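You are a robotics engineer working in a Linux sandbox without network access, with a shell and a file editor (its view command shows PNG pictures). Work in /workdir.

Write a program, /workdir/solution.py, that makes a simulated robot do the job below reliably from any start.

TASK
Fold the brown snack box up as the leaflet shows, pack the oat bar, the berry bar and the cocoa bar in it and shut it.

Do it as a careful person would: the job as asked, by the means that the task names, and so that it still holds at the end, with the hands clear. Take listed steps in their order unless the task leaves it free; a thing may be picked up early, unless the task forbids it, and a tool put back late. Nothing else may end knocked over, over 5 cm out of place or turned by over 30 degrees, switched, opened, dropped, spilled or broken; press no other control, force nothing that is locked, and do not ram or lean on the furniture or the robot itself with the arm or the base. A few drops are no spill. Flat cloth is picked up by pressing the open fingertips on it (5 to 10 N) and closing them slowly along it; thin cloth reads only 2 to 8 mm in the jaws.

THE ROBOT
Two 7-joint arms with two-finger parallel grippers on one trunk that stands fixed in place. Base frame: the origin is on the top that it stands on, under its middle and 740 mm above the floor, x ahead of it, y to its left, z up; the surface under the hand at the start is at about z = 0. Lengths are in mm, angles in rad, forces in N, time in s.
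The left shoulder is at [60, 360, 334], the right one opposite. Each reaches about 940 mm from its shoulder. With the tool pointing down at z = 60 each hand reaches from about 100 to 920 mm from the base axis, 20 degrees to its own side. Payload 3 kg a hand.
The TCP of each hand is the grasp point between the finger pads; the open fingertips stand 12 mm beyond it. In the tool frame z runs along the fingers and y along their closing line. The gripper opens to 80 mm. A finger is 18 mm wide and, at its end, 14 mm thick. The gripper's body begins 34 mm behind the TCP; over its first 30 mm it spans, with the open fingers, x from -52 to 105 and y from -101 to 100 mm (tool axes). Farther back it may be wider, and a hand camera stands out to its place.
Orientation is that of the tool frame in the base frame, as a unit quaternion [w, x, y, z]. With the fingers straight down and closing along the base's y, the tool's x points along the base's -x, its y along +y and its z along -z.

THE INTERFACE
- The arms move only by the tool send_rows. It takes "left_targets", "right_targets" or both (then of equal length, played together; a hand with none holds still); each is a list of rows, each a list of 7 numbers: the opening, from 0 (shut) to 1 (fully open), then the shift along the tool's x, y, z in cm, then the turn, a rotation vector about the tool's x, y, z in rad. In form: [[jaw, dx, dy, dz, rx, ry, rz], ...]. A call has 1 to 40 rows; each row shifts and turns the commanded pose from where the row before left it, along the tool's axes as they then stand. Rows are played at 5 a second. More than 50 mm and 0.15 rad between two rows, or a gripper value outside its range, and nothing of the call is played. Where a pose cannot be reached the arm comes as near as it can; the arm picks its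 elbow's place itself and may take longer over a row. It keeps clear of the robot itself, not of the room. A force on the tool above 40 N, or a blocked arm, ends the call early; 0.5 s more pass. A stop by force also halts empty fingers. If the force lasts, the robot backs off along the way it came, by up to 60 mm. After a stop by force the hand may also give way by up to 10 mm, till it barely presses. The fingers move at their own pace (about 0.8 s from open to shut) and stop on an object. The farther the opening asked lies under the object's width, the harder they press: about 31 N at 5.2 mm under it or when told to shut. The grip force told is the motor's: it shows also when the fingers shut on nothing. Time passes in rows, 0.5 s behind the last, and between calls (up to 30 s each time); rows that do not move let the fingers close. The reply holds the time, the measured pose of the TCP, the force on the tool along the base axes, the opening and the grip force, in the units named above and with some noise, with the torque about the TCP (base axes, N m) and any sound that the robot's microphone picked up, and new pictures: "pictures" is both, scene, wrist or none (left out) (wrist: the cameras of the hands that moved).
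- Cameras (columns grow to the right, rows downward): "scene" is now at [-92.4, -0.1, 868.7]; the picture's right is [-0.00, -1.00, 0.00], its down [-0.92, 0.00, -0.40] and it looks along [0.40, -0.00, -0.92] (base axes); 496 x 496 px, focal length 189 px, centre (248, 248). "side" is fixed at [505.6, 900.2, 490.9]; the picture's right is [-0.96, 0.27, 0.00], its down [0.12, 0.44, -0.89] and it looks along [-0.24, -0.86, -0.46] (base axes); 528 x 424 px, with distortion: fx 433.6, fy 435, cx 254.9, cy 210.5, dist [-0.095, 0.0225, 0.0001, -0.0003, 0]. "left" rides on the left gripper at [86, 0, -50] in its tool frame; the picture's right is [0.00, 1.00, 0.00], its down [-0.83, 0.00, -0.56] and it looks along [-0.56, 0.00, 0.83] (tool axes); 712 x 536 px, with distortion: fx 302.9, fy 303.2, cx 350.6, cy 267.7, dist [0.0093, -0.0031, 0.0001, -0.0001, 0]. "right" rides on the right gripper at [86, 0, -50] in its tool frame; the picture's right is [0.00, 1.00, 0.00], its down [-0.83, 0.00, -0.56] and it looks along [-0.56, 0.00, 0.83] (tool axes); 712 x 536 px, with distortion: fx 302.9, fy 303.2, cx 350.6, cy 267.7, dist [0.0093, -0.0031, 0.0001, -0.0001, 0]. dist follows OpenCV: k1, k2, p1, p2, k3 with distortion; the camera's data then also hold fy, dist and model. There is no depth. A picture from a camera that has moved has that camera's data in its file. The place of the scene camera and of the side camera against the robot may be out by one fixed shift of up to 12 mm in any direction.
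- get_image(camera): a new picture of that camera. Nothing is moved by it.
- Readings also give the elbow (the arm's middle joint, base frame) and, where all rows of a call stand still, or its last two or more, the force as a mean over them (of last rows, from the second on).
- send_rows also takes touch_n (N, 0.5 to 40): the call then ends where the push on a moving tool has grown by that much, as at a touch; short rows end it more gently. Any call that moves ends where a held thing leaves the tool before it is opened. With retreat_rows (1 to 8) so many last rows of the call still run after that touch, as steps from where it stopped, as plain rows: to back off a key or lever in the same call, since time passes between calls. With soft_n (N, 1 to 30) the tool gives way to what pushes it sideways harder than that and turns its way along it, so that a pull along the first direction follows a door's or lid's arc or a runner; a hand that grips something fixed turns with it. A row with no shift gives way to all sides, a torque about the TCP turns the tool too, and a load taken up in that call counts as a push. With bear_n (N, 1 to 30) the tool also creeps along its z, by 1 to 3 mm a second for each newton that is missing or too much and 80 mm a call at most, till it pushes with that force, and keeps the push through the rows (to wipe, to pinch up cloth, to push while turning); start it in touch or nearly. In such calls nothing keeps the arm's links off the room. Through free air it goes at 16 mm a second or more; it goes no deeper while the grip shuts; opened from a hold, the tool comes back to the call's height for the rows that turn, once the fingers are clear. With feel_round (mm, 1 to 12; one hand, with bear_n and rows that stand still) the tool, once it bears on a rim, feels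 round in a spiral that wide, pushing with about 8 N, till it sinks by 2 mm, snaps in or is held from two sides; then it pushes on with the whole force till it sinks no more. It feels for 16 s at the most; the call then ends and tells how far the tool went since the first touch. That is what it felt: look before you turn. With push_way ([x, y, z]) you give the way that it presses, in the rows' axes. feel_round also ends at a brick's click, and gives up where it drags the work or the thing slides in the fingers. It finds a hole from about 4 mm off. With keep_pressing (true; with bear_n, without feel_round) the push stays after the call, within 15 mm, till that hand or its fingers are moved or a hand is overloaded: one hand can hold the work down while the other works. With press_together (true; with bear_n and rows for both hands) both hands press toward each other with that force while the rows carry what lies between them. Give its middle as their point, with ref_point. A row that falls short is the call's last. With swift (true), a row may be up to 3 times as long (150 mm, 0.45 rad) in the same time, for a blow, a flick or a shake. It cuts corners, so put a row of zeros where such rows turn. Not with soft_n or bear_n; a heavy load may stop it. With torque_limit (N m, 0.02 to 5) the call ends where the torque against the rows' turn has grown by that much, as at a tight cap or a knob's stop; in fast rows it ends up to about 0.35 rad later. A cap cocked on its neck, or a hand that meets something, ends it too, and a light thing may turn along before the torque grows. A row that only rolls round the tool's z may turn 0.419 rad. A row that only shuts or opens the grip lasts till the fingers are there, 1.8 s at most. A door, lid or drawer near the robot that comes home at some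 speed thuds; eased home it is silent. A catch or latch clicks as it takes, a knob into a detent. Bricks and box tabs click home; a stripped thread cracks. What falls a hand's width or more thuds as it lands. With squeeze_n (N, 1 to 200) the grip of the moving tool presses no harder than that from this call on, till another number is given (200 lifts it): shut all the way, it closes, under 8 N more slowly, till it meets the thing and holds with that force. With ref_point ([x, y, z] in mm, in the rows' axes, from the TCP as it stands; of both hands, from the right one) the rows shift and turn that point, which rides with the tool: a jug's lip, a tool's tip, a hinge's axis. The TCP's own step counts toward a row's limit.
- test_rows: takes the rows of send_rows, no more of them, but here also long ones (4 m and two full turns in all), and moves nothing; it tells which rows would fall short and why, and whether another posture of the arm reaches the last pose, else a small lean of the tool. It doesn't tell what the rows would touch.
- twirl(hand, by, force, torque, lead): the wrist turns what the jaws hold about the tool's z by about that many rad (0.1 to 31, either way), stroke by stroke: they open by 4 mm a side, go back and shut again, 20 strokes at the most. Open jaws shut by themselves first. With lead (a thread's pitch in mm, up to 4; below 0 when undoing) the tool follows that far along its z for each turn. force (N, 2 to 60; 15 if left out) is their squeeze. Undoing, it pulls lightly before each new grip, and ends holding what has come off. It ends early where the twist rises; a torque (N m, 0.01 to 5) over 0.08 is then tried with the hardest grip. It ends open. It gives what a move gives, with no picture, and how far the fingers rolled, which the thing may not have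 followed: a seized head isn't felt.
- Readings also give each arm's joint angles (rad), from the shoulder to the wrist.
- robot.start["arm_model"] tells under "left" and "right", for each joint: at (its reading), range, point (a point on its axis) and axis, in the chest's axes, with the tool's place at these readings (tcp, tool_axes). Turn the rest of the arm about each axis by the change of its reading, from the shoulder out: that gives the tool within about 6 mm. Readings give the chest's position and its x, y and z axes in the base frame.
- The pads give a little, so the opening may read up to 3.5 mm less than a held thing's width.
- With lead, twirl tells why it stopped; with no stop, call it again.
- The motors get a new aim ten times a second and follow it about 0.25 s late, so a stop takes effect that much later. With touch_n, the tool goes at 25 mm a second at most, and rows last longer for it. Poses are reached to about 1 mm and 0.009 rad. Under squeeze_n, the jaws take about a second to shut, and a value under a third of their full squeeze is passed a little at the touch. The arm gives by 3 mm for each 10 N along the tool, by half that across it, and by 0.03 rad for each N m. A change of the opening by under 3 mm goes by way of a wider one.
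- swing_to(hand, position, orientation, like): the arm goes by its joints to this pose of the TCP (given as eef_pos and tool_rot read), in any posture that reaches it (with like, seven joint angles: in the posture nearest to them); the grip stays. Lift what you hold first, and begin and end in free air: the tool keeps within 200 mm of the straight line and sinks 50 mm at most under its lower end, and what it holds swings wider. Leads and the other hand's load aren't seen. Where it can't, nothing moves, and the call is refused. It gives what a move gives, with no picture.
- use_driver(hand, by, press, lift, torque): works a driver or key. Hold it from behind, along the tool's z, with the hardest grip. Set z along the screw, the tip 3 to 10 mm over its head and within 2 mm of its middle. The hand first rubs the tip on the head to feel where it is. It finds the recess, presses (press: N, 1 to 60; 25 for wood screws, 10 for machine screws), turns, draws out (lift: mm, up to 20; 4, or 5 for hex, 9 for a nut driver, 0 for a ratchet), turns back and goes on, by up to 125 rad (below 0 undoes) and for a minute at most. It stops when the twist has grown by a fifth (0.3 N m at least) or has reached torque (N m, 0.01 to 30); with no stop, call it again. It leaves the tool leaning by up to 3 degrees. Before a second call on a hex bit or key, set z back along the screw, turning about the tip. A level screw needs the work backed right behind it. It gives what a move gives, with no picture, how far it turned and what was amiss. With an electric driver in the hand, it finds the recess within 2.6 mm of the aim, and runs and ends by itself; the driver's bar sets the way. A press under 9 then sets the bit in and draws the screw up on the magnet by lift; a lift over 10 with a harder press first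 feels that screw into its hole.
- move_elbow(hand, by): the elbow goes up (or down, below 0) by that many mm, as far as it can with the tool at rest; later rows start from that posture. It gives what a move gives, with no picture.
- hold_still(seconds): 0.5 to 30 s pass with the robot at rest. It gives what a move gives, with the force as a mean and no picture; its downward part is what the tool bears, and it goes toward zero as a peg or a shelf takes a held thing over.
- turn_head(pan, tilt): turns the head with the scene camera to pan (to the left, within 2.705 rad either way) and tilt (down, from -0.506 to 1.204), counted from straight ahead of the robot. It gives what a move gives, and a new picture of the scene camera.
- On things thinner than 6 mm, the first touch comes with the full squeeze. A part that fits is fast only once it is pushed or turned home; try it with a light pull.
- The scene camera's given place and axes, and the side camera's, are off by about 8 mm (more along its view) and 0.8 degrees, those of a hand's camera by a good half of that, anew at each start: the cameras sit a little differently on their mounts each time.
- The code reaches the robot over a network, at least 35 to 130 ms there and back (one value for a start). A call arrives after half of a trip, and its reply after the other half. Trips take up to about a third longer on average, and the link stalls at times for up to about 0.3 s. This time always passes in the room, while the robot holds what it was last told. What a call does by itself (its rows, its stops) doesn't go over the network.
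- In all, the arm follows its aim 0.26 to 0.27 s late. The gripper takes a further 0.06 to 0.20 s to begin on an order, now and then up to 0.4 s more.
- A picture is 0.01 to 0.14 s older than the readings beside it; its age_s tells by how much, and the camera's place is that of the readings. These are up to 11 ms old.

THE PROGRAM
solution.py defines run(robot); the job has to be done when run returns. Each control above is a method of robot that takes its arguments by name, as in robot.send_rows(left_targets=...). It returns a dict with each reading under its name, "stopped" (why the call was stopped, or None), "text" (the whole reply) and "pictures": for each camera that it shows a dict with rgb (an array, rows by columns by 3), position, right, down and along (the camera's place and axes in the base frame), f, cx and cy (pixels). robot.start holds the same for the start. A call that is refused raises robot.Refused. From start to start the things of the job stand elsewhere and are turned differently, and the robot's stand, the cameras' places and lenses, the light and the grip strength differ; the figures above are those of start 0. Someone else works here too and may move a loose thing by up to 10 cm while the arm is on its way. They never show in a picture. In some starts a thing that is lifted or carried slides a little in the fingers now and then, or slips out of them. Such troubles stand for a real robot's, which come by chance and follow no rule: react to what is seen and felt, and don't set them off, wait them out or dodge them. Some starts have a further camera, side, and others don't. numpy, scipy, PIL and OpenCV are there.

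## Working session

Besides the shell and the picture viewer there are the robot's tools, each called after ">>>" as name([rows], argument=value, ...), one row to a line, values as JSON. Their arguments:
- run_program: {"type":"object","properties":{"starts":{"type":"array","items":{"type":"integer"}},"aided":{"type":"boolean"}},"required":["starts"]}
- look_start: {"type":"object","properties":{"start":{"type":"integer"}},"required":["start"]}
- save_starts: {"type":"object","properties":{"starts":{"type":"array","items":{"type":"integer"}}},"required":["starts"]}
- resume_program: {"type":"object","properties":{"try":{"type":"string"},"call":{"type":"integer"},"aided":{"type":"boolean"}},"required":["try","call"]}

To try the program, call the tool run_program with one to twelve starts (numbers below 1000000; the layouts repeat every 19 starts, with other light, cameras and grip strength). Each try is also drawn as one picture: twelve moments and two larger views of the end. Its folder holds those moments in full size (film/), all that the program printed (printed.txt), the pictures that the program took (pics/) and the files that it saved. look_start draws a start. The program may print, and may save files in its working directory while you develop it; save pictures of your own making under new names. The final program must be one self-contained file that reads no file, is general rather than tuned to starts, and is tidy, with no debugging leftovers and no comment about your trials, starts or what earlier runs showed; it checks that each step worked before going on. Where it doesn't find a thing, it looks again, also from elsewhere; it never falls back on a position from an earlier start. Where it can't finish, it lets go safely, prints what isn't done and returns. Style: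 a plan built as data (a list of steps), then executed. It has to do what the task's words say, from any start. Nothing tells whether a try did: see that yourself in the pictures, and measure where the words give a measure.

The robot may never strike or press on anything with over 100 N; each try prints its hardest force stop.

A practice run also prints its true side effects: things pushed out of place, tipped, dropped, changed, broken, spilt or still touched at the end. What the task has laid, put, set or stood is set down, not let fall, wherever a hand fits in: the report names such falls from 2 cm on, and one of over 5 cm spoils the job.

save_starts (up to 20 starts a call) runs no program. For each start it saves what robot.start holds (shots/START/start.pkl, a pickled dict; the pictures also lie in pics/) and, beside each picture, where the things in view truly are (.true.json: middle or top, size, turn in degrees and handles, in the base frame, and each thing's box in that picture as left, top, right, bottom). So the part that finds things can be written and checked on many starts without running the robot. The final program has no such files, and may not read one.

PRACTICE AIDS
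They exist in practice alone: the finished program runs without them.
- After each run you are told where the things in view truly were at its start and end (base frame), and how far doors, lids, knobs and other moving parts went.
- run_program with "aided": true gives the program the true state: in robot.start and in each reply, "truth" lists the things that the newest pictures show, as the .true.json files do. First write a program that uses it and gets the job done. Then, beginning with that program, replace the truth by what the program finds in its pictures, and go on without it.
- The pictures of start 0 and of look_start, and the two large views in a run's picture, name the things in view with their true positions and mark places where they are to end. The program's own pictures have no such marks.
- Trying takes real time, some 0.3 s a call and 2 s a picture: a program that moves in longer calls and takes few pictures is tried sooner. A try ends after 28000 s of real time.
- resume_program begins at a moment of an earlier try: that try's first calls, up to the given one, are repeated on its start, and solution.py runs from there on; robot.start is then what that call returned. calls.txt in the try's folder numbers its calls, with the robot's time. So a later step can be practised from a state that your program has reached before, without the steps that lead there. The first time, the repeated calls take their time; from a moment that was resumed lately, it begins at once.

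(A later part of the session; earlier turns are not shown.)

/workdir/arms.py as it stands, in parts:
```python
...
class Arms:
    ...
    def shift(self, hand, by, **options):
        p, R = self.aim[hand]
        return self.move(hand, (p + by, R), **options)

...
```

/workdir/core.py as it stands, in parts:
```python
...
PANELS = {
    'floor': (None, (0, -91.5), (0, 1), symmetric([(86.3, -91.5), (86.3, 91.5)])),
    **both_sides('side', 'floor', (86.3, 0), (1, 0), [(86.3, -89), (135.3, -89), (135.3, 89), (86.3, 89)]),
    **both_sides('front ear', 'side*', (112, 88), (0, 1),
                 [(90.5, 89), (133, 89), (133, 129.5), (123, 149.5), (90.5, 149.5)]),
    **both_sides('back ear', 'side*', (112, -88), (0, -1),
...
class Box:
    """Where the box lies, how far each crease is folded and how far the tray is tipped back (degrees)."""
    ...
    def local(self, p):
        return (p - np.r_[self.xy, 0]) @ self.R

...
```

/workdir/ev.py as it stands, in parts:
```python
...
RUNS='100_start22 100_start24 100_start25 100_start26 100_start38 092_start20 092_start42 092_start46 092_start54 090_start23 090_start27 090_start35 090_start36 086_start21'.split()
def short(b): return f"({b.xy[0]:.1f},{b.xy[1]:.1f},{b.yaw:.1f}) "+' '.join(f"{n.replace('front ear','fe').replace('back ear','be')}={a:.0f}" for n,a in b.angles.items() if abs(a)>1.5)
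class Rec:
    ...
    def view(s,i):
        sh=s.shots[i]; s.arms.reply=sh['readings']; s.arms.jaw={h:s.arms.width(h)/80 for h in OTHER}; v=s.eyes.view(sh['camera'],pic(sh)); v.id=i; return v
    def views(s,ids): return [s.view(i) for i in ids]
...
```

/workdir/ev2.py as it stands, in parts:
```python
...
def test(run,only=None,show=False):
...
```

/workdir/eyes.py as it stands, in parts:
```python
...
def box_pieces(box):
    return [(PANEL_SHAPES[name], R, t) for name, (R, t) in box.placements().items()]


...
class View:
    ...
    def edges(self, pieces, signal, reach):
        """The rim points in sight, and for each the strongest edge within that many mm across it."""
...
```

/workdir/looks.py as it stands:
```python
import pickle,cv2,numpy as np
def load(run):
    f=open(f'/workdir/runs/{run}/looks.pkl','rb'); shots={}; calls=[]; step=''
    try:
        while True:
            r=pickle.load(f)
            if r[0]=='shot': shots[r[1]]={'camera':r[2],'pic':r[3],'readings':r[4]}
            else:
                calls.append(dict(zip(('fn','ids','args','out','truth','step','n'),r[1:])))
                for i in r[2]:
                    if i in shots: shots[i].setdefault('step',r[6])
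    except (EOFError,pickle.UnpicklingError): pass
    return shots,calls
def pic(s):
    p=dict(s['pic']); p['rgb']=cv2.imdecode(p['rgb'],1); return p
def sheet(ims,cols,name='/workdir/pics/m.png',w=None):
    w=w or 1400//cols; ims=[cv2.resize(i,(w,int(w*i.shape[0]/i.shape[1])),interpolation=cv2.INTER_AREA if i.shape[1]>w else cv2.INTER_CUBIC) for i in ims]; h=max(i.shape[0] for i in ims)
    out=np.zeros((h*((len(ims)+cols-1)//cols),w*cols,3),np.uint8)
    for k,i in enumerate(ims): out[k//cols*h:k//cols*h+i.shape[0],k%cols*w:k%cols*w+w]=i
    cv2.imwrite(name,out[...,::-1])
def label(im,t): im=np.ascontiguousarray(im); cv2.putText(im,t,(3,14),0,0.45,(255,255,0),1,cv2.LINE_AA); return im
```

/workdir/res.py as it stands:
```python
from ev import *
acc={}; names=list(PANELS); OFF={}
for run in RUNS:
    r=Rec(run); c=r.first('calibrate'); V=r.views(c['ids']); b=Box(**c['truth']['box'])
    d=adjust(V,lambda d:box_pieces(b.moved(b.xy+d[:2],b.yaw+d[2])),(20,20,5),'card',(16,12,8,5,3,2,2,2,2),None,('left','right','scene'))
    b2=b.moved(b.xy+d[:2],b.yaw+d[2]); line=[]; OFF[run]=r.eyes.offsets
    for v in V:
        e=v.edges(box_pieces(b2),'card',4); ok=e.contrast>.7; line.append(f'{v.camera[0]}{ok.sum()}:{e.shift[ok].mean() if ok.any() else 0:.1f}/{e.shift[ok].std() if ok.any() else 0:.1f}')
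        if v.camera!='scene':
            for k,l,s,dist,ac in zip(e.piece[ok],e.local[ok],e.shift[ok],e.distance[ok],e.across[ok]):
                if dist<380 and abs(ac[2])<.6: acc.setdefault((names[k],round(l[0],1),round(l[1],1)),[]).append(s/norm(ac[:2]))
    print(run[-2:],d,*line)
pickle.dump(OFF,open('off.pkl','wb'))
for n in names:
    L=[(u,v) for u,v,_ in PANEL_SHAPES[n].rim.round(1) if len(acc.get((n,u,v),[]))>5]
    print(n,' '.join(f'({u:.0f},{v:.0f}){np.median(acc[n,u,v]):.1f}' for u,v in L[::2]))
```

```bash
cd /workdir && export OMP_NUM_THREADS=1 && python3 res.py > /dev/null; (python3 ev2.py 100_start22 100_start24 100_start25 > o0 2>&1 & python3 ev2.py 100_start26 100_start38 > o1 2>&1; wait); cat o0 o1 | sed "s/front ear/fe/g; s/back ear/be/g; s/'//g" | cut -c1-170
```

```text
22 6 fold_side side  35 r  [ 2.  -9.5] 0.2 {} [80. 78.  0.  0.] [] 0.1s
22 7 fold_side side  42 l  [-0.4 -3.6] 0.3 {} [83. 81.  0.  0.] [] 0.1s
22 8 fold_ear front  50 ls [0.  0.8] 0.3 {fe-: 7} [204. 204.   9.   9.] [] 0.7s
22 9 fold_ear front  54 rs [0.8 1.7] 0.3 {fe+: 6} [138. 137.   9.   8.] [] 0.6s
22 10 fold_ear back  57 l  [-1.  -2.4] 0.4 {be-: 41} [94. 83.  0.  0.] [be-] 0.1s
22 12 raise_front    67 l  [ 2.6 -1.6] 0.1 {} [66. 62.  0.  0.] [side+] 0.1s
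22 12 raise_front    70 ls [ 0.9 -0.2] 0.3 {top: -6} [219. 217.  61.  61.] [] 2.6s
22 13 roll_over      76 lr [ 1.6 -0. ] 0.2 {top: -12, inner: 13} [172. 172.  66.  66.] [] 3.1s
22 13 roll_over      88 ls [ 1.  -1.5] 0.2 {top: -9, inner: 19} [172. 172.  43.  43.] [] 2.7s
22 16 fold_on_lid w 105 lr [-2.6  1.4] 0.5 {} [79. 78.  0.  0.] [] 0.1s
22 17 fold_on_lid w 112 lr [ 4.2 -0.7] -0.6 {} [58. 57.  0.  0.] [] 0.1s
22 21 shut          156 rs [1.3 1. ] 0.3 {flap: -27} [211. 211.  93.  93.] [] 3.9s
   100_start22 l 43 mean [ 0.34 -0.29  0.18  0.98  0.63] std [1.1  1.05 0.21]
   100_start22 r 13 mean [ 1.4  -0.85  0.17  0.98  0.6 ] std [0.5  2.64 0.11]
24 6 fold_side side  29 l  [-2.5 -0.8] -0.1 {} [44. 44.  0.  0.] [] 0.1s
24 7 fold_side side  39 l  [-1.1 -2.5] -0.1 {} [91. 88.  0.  0.] [] 0.1s
24 7 fold_side side  40 l  [-0.1 -2.6] 0.1 {} [88. 86.  0.  0.] [] 0.1s
24 8 fold_ear front  47 ls [-0.4 -0.5] -0.0 {fe-: 4} [145. 144.   8.   7.] [] 0.7s
24 8 fold_ear front  53 ls [-0.7 -0.4] -0.1 {fe-: 11} [152. 151.  10.  10.] [] 0.7s
24 9 fold_ear front  57 rs [-0.6  0.7] 0.1 {fe+: 6} [136. 135.   9.   8.] [] 0.7s
24 10 fold_ear back  60 l  [-2.8 -1.7] 0.3 {be-: 44} [91. 80.  0.  0.] [be-] 0.1s
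24 10 fold_ear back  63 rs [ 0.1 -0.2] 0.0 {be+: 4} [255. 254.   8.   7.] [] 0.9s
24 12 raise_front    73 ls [-1.1 -0.3] -0.0 {inner: 8} [199. 197.  43.  43.] [] 2.6s
24 13 roll_over      75 lr [0.  0.8] -0.0 {top: -14, inner: 13} [167. 166.  65.  65.] [] 3.0s
24 13 roll_over      87 ls [-0.3 -0.7] -0.1 {top: -8, inner: 19} [173. 173.  42.  42.] [] 2.7s
24 15 fold_on_lid f  95 r  NONE [63. 44.  0.  0.] [side+, front, top] was off [-2.  1.] 0
24 15 fold_on_lid f  97 lr [-1.7  3. ] 0.5 {} [106. 106.   0.   0.] [] 0.1s
24 16 fold_on_lid w 104 lr [-2.8  1.4] 0.3 {} [74. 74.  0.  0.] [] 0.1s
24 21 shut          139 lr [-0.2  0.4] -0.1 {flap: 22} [245. 235. 124. 114.] [] 6.8s
24 21 shut          149 rs [0.4 1.4] 0.0 {flap: -26} [210. 205.  93.  92.] [] 3.6s
   100_start24 l 48 mean [-0.5  -0.29 -0.01  0.97  0.54] std [0.86 0.98 0.19]
   100_start24 r 11 mean [-0.23  0.44  0.1   0.98  0.62] std [0.38 0.72 0.09]
25 7 fold_side side  40 l  [-1.7 -3.8] 0.3 {} [93. 90.  0.  0.] [] 0.1s
25 8 fold_ear front  47 ls [-1.   0.2] 0.1 {fe-: 21} [176. 174.  10.   9.] [] 0.8s
25 9 fold_ear front  53 rs [-1.3  0.6] -0.1 {fe+: 9} [199. 197.   9.   8.] [] 0.8s
25 10 fold_ear back  56 l  [-0.7  1. ] 0.1 {be-: 41} [106.  94.   0.   0.] [be-] 0.1s
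25 12 raise_front    69 ls [-0.3  0.5] 0.3 {top: -11, inner: 7} [199. 197.  44.  44.] [] 2.7s
25 13 roll_over      71 lr [ 0.7 -0.9] 0.1 {top: -7, inner: 9} [187. 185.  74.  74.] [] 2.7s
25 13 roll_over      83 ls [ 0.5 -0.3] 0.2 {fe-: -10, top: -6, inner: 19} [170. 169.  38.  38.] [] 2.3s
25 17 fold_on_lid w 113 lr [3.  1.1] 0.1 {} [62. 61.  0.  0.] [] 0.2s
25 21 shut          141 lr [0.7 0. ] 0.2 {flap: 16} [270. 262. 140. 133.] [] 8.0s
25 21 shut          151 rs [1.7 0.4] 0.1 {flap: -26} [217. 216.  98.  98.] [] 3.6s
   100_start25 l 53 mean [-0.09  0.18  0.15  0.98  0.51] std [0.8  0.98 0.18]
   100_start25 r 8 mean [0.59 0.78 0.03 0.99 0.81] std [0.92 0.37 0.1 ]
26 6 fold_side side  25 l  [ 0.5 -2.6] -0.4 {} [43. 43.  0.  0.] [] 0.1s
26 8 fold_ear front  43 ls [-0.4  0.3] -0.1 {fe-: 6} [203. 202.   9.   9.] [] 0.7s
26 9 fold_ear front  47 rs [0.3 1.3] -0.0 {fe+: 7} [140. 138.   9.   9.] [] 0.6s
26 10 fold_ear back  50 l  [-2.8 -0.4] 0.4 {be-: 38} [87. 78.  0.  0.] [be-] 0.1s
26 12 raise_front    60 l  [ 2.4 -1.5] -0.1 {} [64. 63.  0.  0.] [] 0.1s
26 12 raise_front    63 ls [-0.6  0.4] -0.1 {front: 4, top: -12, inner: 8} [196. 195.  44.  44.] [] 2.6s
26 13 roll_over      65 lr [-0.1 -0.5] -0.3 {top: -10, inner: 13} [175. 174.  72.  72.] [] 3.0s
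26 13 roll_over      77 ls [ 0.2 -0.1] -0.2 {top: -7, inner: 18} [173. 172.  43.  43.] [] 2.6s
26 15 fold_on_lid f  85 r  [ 1.8 -1.8] -0.1 {} [91. 72.  0.  0.] [side+, top] 0.1s
26 17 fold_on_lid w 106 lr [ 2.7 -0.3] -0.1 {wing+: 11} [54. 54.  0.  0.] [] 0.1s
26 21 shut          144 rs [  1.4 -30.5] 0.3 {front: -39, top: -83, back: 45, lid: -49, flap: 59} [211. 181.  76.  61.] [front, top] 5.0s
26 21 shut          146 r  NONE [117.  32.   0.   0.] [side+, side-, front, top, inner, back, lid, wing+, wing-] was off [ -2. -21.] 13
26 21 shut          167 rs [ 0.8 -4.6] -0.2 {back: 6, lid: -5, flap: 90} [177. 163. 111.  96.] [flap] 4.2s
   100_start26 l 52 mean [ 0.17 -0.07 -0.09  0.97  0.52] std [0.9  0.77 0.23]
   100_start26 r 15 mean [ 0.8  -2.67 -0.08  0.95  1.64] std [0.56 7.56 0.22]
38 8 fold_ear front  39 ls [-0.2 -0.2] -0.1 {fe-: 8} [204. 203.   9.   9.] [] 0.7s
38 9 fold_ear front  43 rs [-0.8  0.6] 0.2 {fe+: 5} [138. 137.   9.   9.] [] 0.6s
38 10 fold_ear back  46 r  [0.7 2.9] -0.2 {be-: 43} [106.  76.   0.   0.] [be-, flap] 0.1s
38 12 raise_front    59 ls [-0.7 -0.1] -0.1 {top: -7} [219. 218.  61.  61.] [] 2.7s
38 12 raise_front    63 ls [-1.1 -0.1] -0.0 {front: -5, top: 7} [201. 200.  44.  43.] [] 2.7s
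38 13 roll_over      65 lr [0.4 0.9] 0.2 {top: -16, inner: 17} [180. 173.  64.  64.] [wing+] 3.2s
38 13 roll_over      77 ls [-0.4 -1.1] -0.1 {top: -9, inner: 19} [169. 169.  42.  42.] [] 2.6s
38 15 fold_on_lid f  87 lr [-2.2  2.2] 0.3 {} [108. 108.   0.   0.] [] 0.2s
38 16 fold_on_lid w  94 lr [-2.5  3. ] 0.3 {} [78. 78.  0.  0.] [] 0.2s
38 19 pack berry    112 l  [-0.5 -0.6] 0.1 {} [86. 68.  0.  0.] [side+, front] 0.1s
38 21 shut          138 rs [1.  1.5] 0.1 {back: -51, lid: 46, flap: 11, wing+: -33, wing-: -12} [233. 194. 104.  70.] [wing+, wing-] 5.1s
38 21 shut          150 rs [0.9 2.1] 0.0 {back: -4, lid: 5} [206. 200.  82.  79.] [] 4.2s
38 21 shut          157 rs [0.7 2. ] -0.2 {back: -4, lid: 5} [206. 199.  81.  78.] [] 4.2s
38 21 shut          164 rs [1.  2.5] -0.2 {back: -4, lid: 5} [207. 199.  82.  78.] [] 4.2s
38 21 shut          171 rs [1.  2.6] -0.1 {back: -4, lid: 5} [206. 198.  81.  77.] [] 4.2s
   100_start38 l 51 mean [-0.31 -0.02 -0.04  0.96  0.6 ] std [0.8  1.01 0.2 ]
   100_start38 r 16 mean [0.48 1.32 0.05 0.93 1.63] std [0.75 0.83 0.16]
```

```bash
cd /workdir && export OMP_NUM_THREADS=1 && cat > t.py <<'E'
from ev2 import *
ims=test('100_start22',[35,42,112],True)+test('100_start24',[95,104],True)+test('100_start25',[40,47],True)
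sheet(ims,3,w=600)
E
python3 t.py
```

```text
22 6 fold_side side  35 r  [ 2.  -9.5] 0.2 {} [80. 78.  0.  0.] [] 0.1s
22 7 fold_side side  42 l  [-0.5 -3.5] 0.3 {} [83. 81.  0.  0.] [] 0.1s
22 17 fold_on_lid w 112 lr [ 4.1 -0.8] -0.6 {} [58. 57.  0.  0.] [] 0.1s
24 15 fold_on_lid f  95 r  NONE [63. 44.  0.  0.] ['side+', 'front', 'top'] was off [-3.  1.] 0
24 16 fold_on_lid w 104 lr [-2.8  1.4] 0.3 {} [74. 74.  0.  0.] [] 0.2s
25 7 fold_side side  40 l  [-1.7 -3.9] 0.3 {} [93. 90.  0.  0.] [] 0.1s
25 8 fold_ear front  47 ls [-1.   0.3] 0.1 {'front ear-': 20} [176. 174.  10.   9.] [] 0.8s
```

View /workdir/pics/m.png

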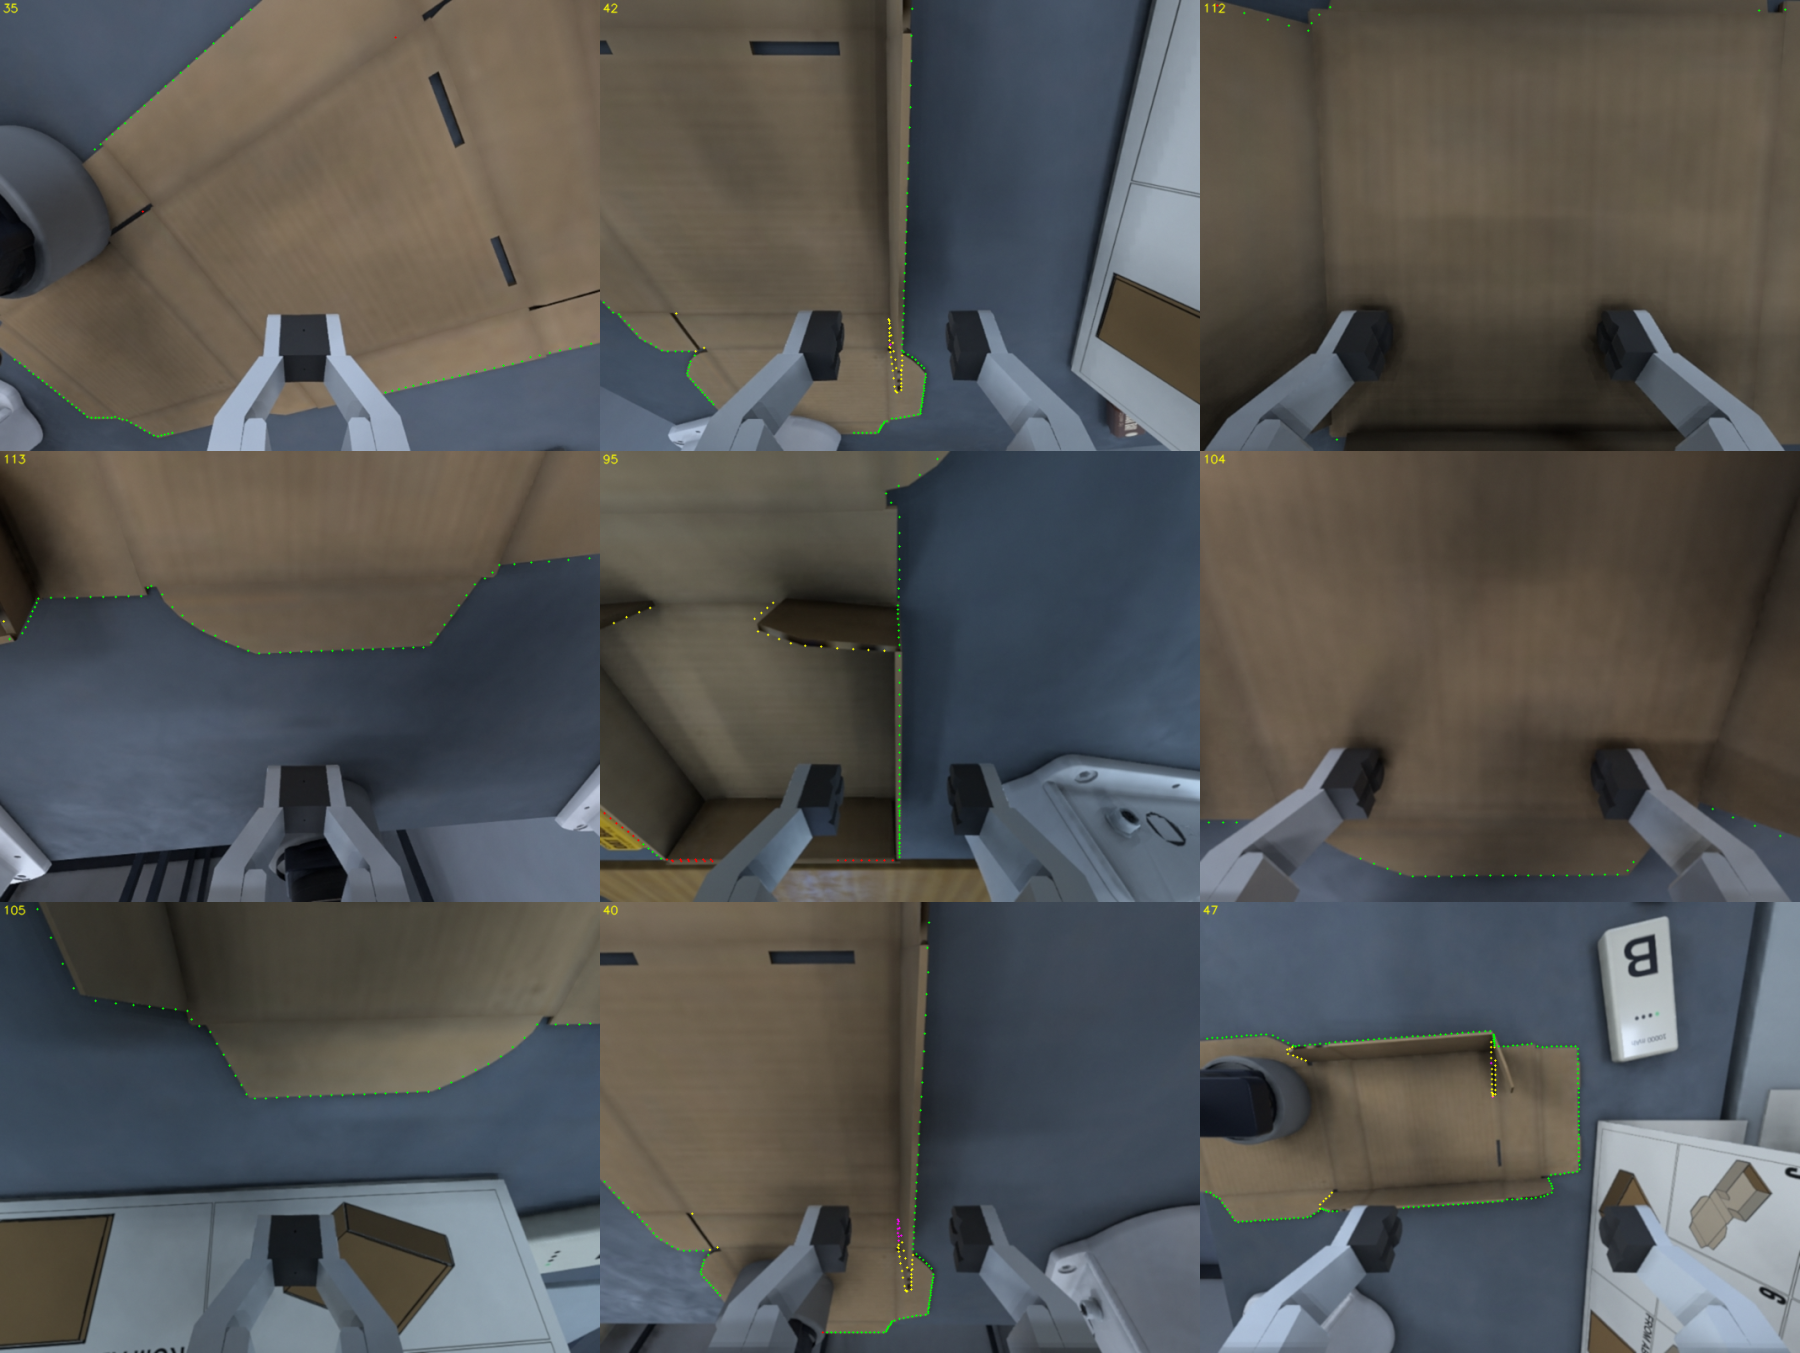

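```bash
cd /workdir && export OMP_NUM_THREADS=1 && cat > t.py <<'E'
from ev import *
OFF=pickle.load(open('off.pkl','rb'))
for run in RUNS[:5]:
    r=Rec(run); r.eyes.offsets=OFF[run]
    for c in r.calls:
        if c['fn']=='fit_box' and len(c['args'])>1 and 'floor' in c['args'][1]:
            b=Box(**c['args'][0]); T=Box(**c['truth']['box']); V=r.views(c['ids'])
            print(run[-2:],c['step'],'moved',b.local(np.r_[T.xy,0])[:2].round(1),round(T.yaw-b.yaw,1),'was',{k:round(b.angles[k]) for k in('floor','back','lid')},{k:round(T.angles[k],1) for k in('floor','back','lid','flap','wing+','wing-')})
            for v in V:
                e=v.edges(box_pieces(T),'card',6); ok=e.free&(e.contrast>.7)
                print('      ',v.camera[0],*[f'{n}:{(ok&(e.piece==k)).sum()}:{np.median(e.shift[ok&(e.piece==k)]):.1f}' for k,n in enumerate(PANELS) if (ok&(e.piece==k)).sum()>2])
E
python3 t.py
```

```text
22 15 fold_on_lid flap moved [ 0.2 -1.4] 0.2 was {'floor': 35, 'back': 35, 'lid': 0} {'floor': 30, 'back': 30.2, 'lid': 0.1, 'flap': 0.3, 'wing+': 0.3, 'wing-': 0.2}
       l lid:5:1.2 flap:6:0.9 wing+:7:1.8 wing-:17:0.6
       r lid:3:0.6 flap:34:-0.6 wing+:28:0.0 wing-:32:-0.6
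22 16 fold_on_lid wing+ moved [ 0.4 -1.2] -0.3 was {'floor': 29, 'back': 29, 'lid': 0} {'floor': 29, 'back': 29.2, 'lid': 0.1, 'flap': 58.9, 'wing+': 0.3, 'wing-': 0.3}
       l back:5:0.6 flap:5:-1.2 wing-:22:0.0
       r back:6:-1.8 flap:12:-1.2 wing+:33:-0.6
22 17 fold_on_lid wing- moved [ 0.4 -1.2] 0.4 was {'floor': 29, 'back': 29, 'lid': 0} {'floor': 29, 'back': 28.8, 'lid': 0.1, 'flap': 58.8, 'wing+': 94.8, 'wing-': 0.6}
       l flap:4:1.5
       r side-:9:-1.8 back:9:-3.0 lid:3:-1.2 flap:6:-1.2 wing-:33:-1.2
24 15 fold_on_lid flap moved [ 0.4 -0.4] -0.3 was {'floor': 34, 'back': 34, 'lid': 0} {'floor': 30, 'back': 30.3, 'lid': 0.1, 'flap': 0.1, 'wing+': 0.3, 'wing-': 0.3}
       l lid:5:0.0 flap:6:-0.3 wing+:8:0.6 wing-:20:0.0
       r lid:3:0.0 flap:34:-1.8 wing+:26:-0.6 wing-:32:-0.6
24 16 fold_on_lid wing+ moved [-0.3 -0.4] 0.1 was {'floor': 29, 'back': 29, 'lid': 0} {'floor': 29, 'back': 28.7, 'lid': 0.1, 'flap': 59.0, 'wing+': 0.3, 'wing-': 0.3}
       l back:3:0.6 flap:5:0.6 wing-:23:1.2
       r back:5:-2.4 flap:11:-1.8 wing+:33:-1.2
24 17 fold_on_lid wing- moved [ 0.3 -0.4] -0.1 was {'floor': 29, 'back': 29, 'lid': 0} {'floor': 29, 'back': 28.9, 'lid': 0.1, 'flap': 59.0, 'wing+': 94.6, 'wing-': 0.8}
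       l
       r side-:6:-0.6 back:9:-1.8 lid:3:-0.6 flap:5:-0.6 wing-:33:-1.2
25 15 fold_on_lid flap moved [0.3 0.2] -0.1 was {'floor': 34, 'back': 34, 'lid': 0} {'floor': 31, 'back': 30.5, 'lid': 0.1, 'flap': 0.1, 'wing+': 0.2, 'wing-': 0.2}
       l lid:5:3.0 flap:25:2.4 wing+:7:2.4 wing-:19:1.2
       r lid:4:-0.3 flap:34:-3.0 wing+:25:1.8 wing-:31:0.0
25 16 fold_on_lid wing+ moved [ 0.4 -0.3] -0.3 was {'floor': 31, 'back': 31, 'lid': 0} {'floor': 31, 'back': 30.5, 'lid': 0.1, 'flap': 57.3, 'wing+': 0.2, 'wing-': 0.3}
       l back:6:0.6 flap:5:-1.2 wing-:22:1.2
       r back:7:0.0 flap:11:1.8 wing+:33:1.8
25 17 fold_on_lid wing- moved [-0.5 -1.4] -0.1 was {'floor': 30, 'back': 30, 'lid': 0} {'floor': 29, 'back': 29.4, 'lid': 0.1, 'flap': 57.2, 'wing+': 94.4, 'wing-': 0.8}
       l flap:4:-2.4
       r side-:9:-1.8 back:8:-3.0 lid:3:-3.6 flap:7:-4.2 wing-:33:-3.0
26 15 fold_on_lid flap moved [-0.3  0.2] 0.1 was {'floor': 35, 'back': 35, 'lid': 0} {'floor': 31, 'back': 30.4, 'lid': 0.1, 'flap': 0.2, 'wing+': 0.2, 'wing-': 0.2}
       l lid:5:3.0 flap:9:3.0 wing+:6:2.4 wing-:20:1.8
       r lid:4:0.0 flap:34:-2.4 wing+:23:1.8 wing-:32:0.3
26 16 fold_on_lid wing+ moved [ 0.3 -0.7] -0.1 was {'floor': 29, 'back': 29, 'lid': 0} {'floor': 29, 'back': 28.9, 'lid': 0.1, 'flap': 58.1, 'wing+': 0.2, 'wing-': 0.3}
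       l back:5:0.0 flap:4:-0.3 wing-:22:0.6
       r back:7:-1.8 flap:11:-0.6 wing+:33:-0.6
26 16 fold_on_lid wing+ moved [ 0.1 -0.9] -0.6 was {'floor': 28, 'back': 28, 'lid': 0} {'floor': 27, 'back': 27.3, 'lid': 0.1, 'flap': 57.9, 'wing+': 47.7, 'wing-': 1.3}
       l back:4:-0.6 flap:4:-2.7 wing-:22:-1.2
       r back:7:0.0 flap:12:0.3 wing+:32:0.0
26 17 fold_on_lid wing- moved [-0.5 -0.7] 0.6 was {'floor': 28, 'back': 28, 'lid': 0} {'floor': 28, 'back': 27.9, 'lid': 0.1, 'flap': 57.9, 'wing+': 83.3, 'wing-': 1.3}
       l wing+:5:-1.2
       r side-:6:-0.9 back:9:-2.4 lid:3:-1.8 flap:5:-1.8 wing-:33:-1.8
38 15 fold_on_lid flap moved [-0.3 -0.6] 0.1 was {'floor': 33, 'back': 33, 'lid': 0} {'floor': 30, 'back': 30.0, 'lid': 0.1, 'flap': 0.1, 'wing+': 0.3, 'wing-': 0.2}
       l lid:5:1.2 flap:10:1.2 wing+:7:1.2 wing-:19:0.6
       r lid:4:0.3 flap:35:-1.8 wing+:24:-1.2 wing-:32:0.6
38 16 fold_on_lid wing+ moved [-0.4 -1.2] -0.4 was {'floor': 29, 'back': 29, 'lid': 0} {'floor': 29, 'back': 28.8, 'lid': 0.1, 'flap': 58.5, 'wing+': 0.3, 'wing-': 0.3}
       l back:4:0.0 flap:5:0.6 wing-:23:1.2
       r back:6:-1.8 flap:10:-2.1 wing+:33:-1.2
38 17 fold_on_lid wing- moved [ 0.7 -0.4] -0.6 was {'floor': 29, 'back': 29, 'lid': 0} {'floor': 29, 'back': 29.0, 'lid': 0.1, 'flap': 58.4, 'wing+': 95.0, 'wing-': 0.5}
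       l
       r side-:9:0.0 back:9:-2.4 lid:3:-1.8 flap:6:-3.0 wing-:33:-2.4
```

```bash
cd /workdir && export OMP_NUM_THREADS=1 && cat > t.py <<'E'
from ev import *
OFF=pickle.load(open('off.pkl','rb')); ims=[]
for run in RUNS[:5]:
    r=Rec(run); r.eyes.offsets=OFF[run]; n=0
    for c in r.calls:
        if c['fn']=='fit_box' and 'shut' in c['step'] and len(c['args'])>1 and c['args'][1]:
            T=Box(**c['truth']['box']); print(run[-2:],c['ids'],c['args'][1],short(T))
            if n<3 and (len(ims)<9 or c['args'][1][0]=='back'):
                v=r.view(c['ids'][0 if c['args'][1][0]=='back' else 1]); ims.append(label(v.picture['rgb'].copy(),f'{run[-2:]} {v.id}')); n+=1
sheet(ims[:12],4,w=450)
E
python3 t.py
```

```text
22 [146, 147] ('back', 'lid', 'flap') (311.4,43.4,0.3) side+=90 side-=89 fe+=90 fe-=90 be+=90 be-=90 front=89 top=88 inner=92 back=90 lid=63 flap=59 wing+=95 wing-=92
22 [156, 157] ('back', 'lid') (311.4,46.4,0.3) side+=90 side-=89 fe+=90 fe-=90 be+=89 be-=89 front=89 top=88 inner=92 back=87 lid=93 flap=87 wing+=94 wing-=91
24 [139, 140] ('back', 'lid', 'flap') (310.6,43.2,-0.2) side+=90 side-=89 fe+=90 fe-=90 be+=90 be-=90 front=89 top=88 inner=92 back=90 lid=63 flap=59 wing+=94 wing-=92
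24 [149, 150] ('back', 'lid') (310.2,45.4,-0.5) side+=90 side-=89 fe+=90 fe-=90 be+=89 be-=89 front=89 top=88 inner=92 back=87 lid=93 flap=86 wing+=94 wing-=91
25 [141, 142] ('back', 'lid', 'flap') (316.6,37.0,0.2) side+=90 side-=89 fe+=90 fe-=90 be+=90 be-=90 front=89 top=86 inner=93 back=90 lid=62 flap=57 wing+=94 wing-=90
25 [151, 152] ('back', 'lid') (316.8,38.2,0.0) side+=90 side-=89 fe+=90 fe-=90 be+=89 be-=89 front=89 top=86 inner=93 back=87 lid=92 flap=88 wing+=94 wing-=90
26 [134, 135] ('back', 'lid', 'flap') (311.4,42.6,0.3) side+=90 side-=89 fe+=90 fe-=90 be+=90 be-=90 front=89 top=87 inner=92 back=90 lid=62 flap=58 wing+=92 wing-=93
26 [144, 145] ('back', 'lid') (315.0,74.0,3.0) side+=90 side-=89 fe+=90 fe-=90 be+=87 be-=86 front=89 top=87 inner=92 back=51 lid=51 flap=-2 wing+=92 wing-=93
26 [147, 148] ('back', 'lid') (315.0,54.4,16.5) side+=90 side-=89 fe+=90 fe-=90 be+=86 be-=85 front=89 top=87 inner=92 back=42 lid=50 wing+=92 wing-=93
26 [159, 160] ('back', 'lid') (314.0,33.0,0.0) side+=90 side-=90 fe+=90 fe-=90 be+=87 be-=87 front=89 top=87 inner=92 back=52 lid=52 flap=-2 wing+=92 wing-=92
26 [167, 168] ('back', 'lid') (315.4,50.8,2.7) side+=90 side-=90 fe+=90 fe-=90 be+=87 be-=87 front=89 top=87 inner=92 back=57 lid=56 flap=-2 wing+=91 wing-=91
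26 [179, 180] ('back', 'lid') (314.0,31.0,0.0) side+=89 side-=90 fe+=90 fe-=90 be+=86 be-=87 front=89 top=86 inner=93 back=52 lid=52 flap=-2 wing+=90 wing-=90
38 [131, 132] ('back', 'lid', 'flap') (312.4,41.8,0.2) side+=90 side-=90 fe+=90 fe-=90 be+=90 be-=90 front=89 top=87 inner=92 back=90 lid=60 flap=58 wing+=95 wing-=91
38 [138, 139] ('back', 'lid') (314.2,45.7,0.7) side+=90 side-=90 fe+=90 fe-=90 be+=87 be-=89 front=89 top=87 inner=92 back=49 lid=40 flap=53 wing+=94 wing-=91
38 [150, 151] ('back', 'lid') (312.7,33.9,0.7) side+=90 side-=90 fe+=90 fe-=90 be+=87 be-=86 front=89 top=87 inner=92 back=49 lid=40 flap=53 wing+=94 wing-=90
38 [157, 158] ('back', 'lid') (313.0,34.0,1.0) side+=90 side-=90 fe+=90 fe-=90 be+=87 be-=87 front=89 top=87 inner=92 back=49 lid=40 flap=53 wing+=94 wing-=90
38 [164, 165] ('back', 'lid') (313.0,33.0,1.0) side+=90 side-=90 fe+=90 fe-=90 be+=87 be-=87 front=89 top=87 inner=92 back=49 lid=40 flap=54 wing+=94 wing-=90
38 [171, 172] ('back', 'lid') (313.0,33.0,1.0) side+=90 side-=90 fe+=90 fe-=90 be+=87 be-=87 front=89 top=86 inner=93 back=49 lid=40 flap=54 wing+=93 wing-=90
```

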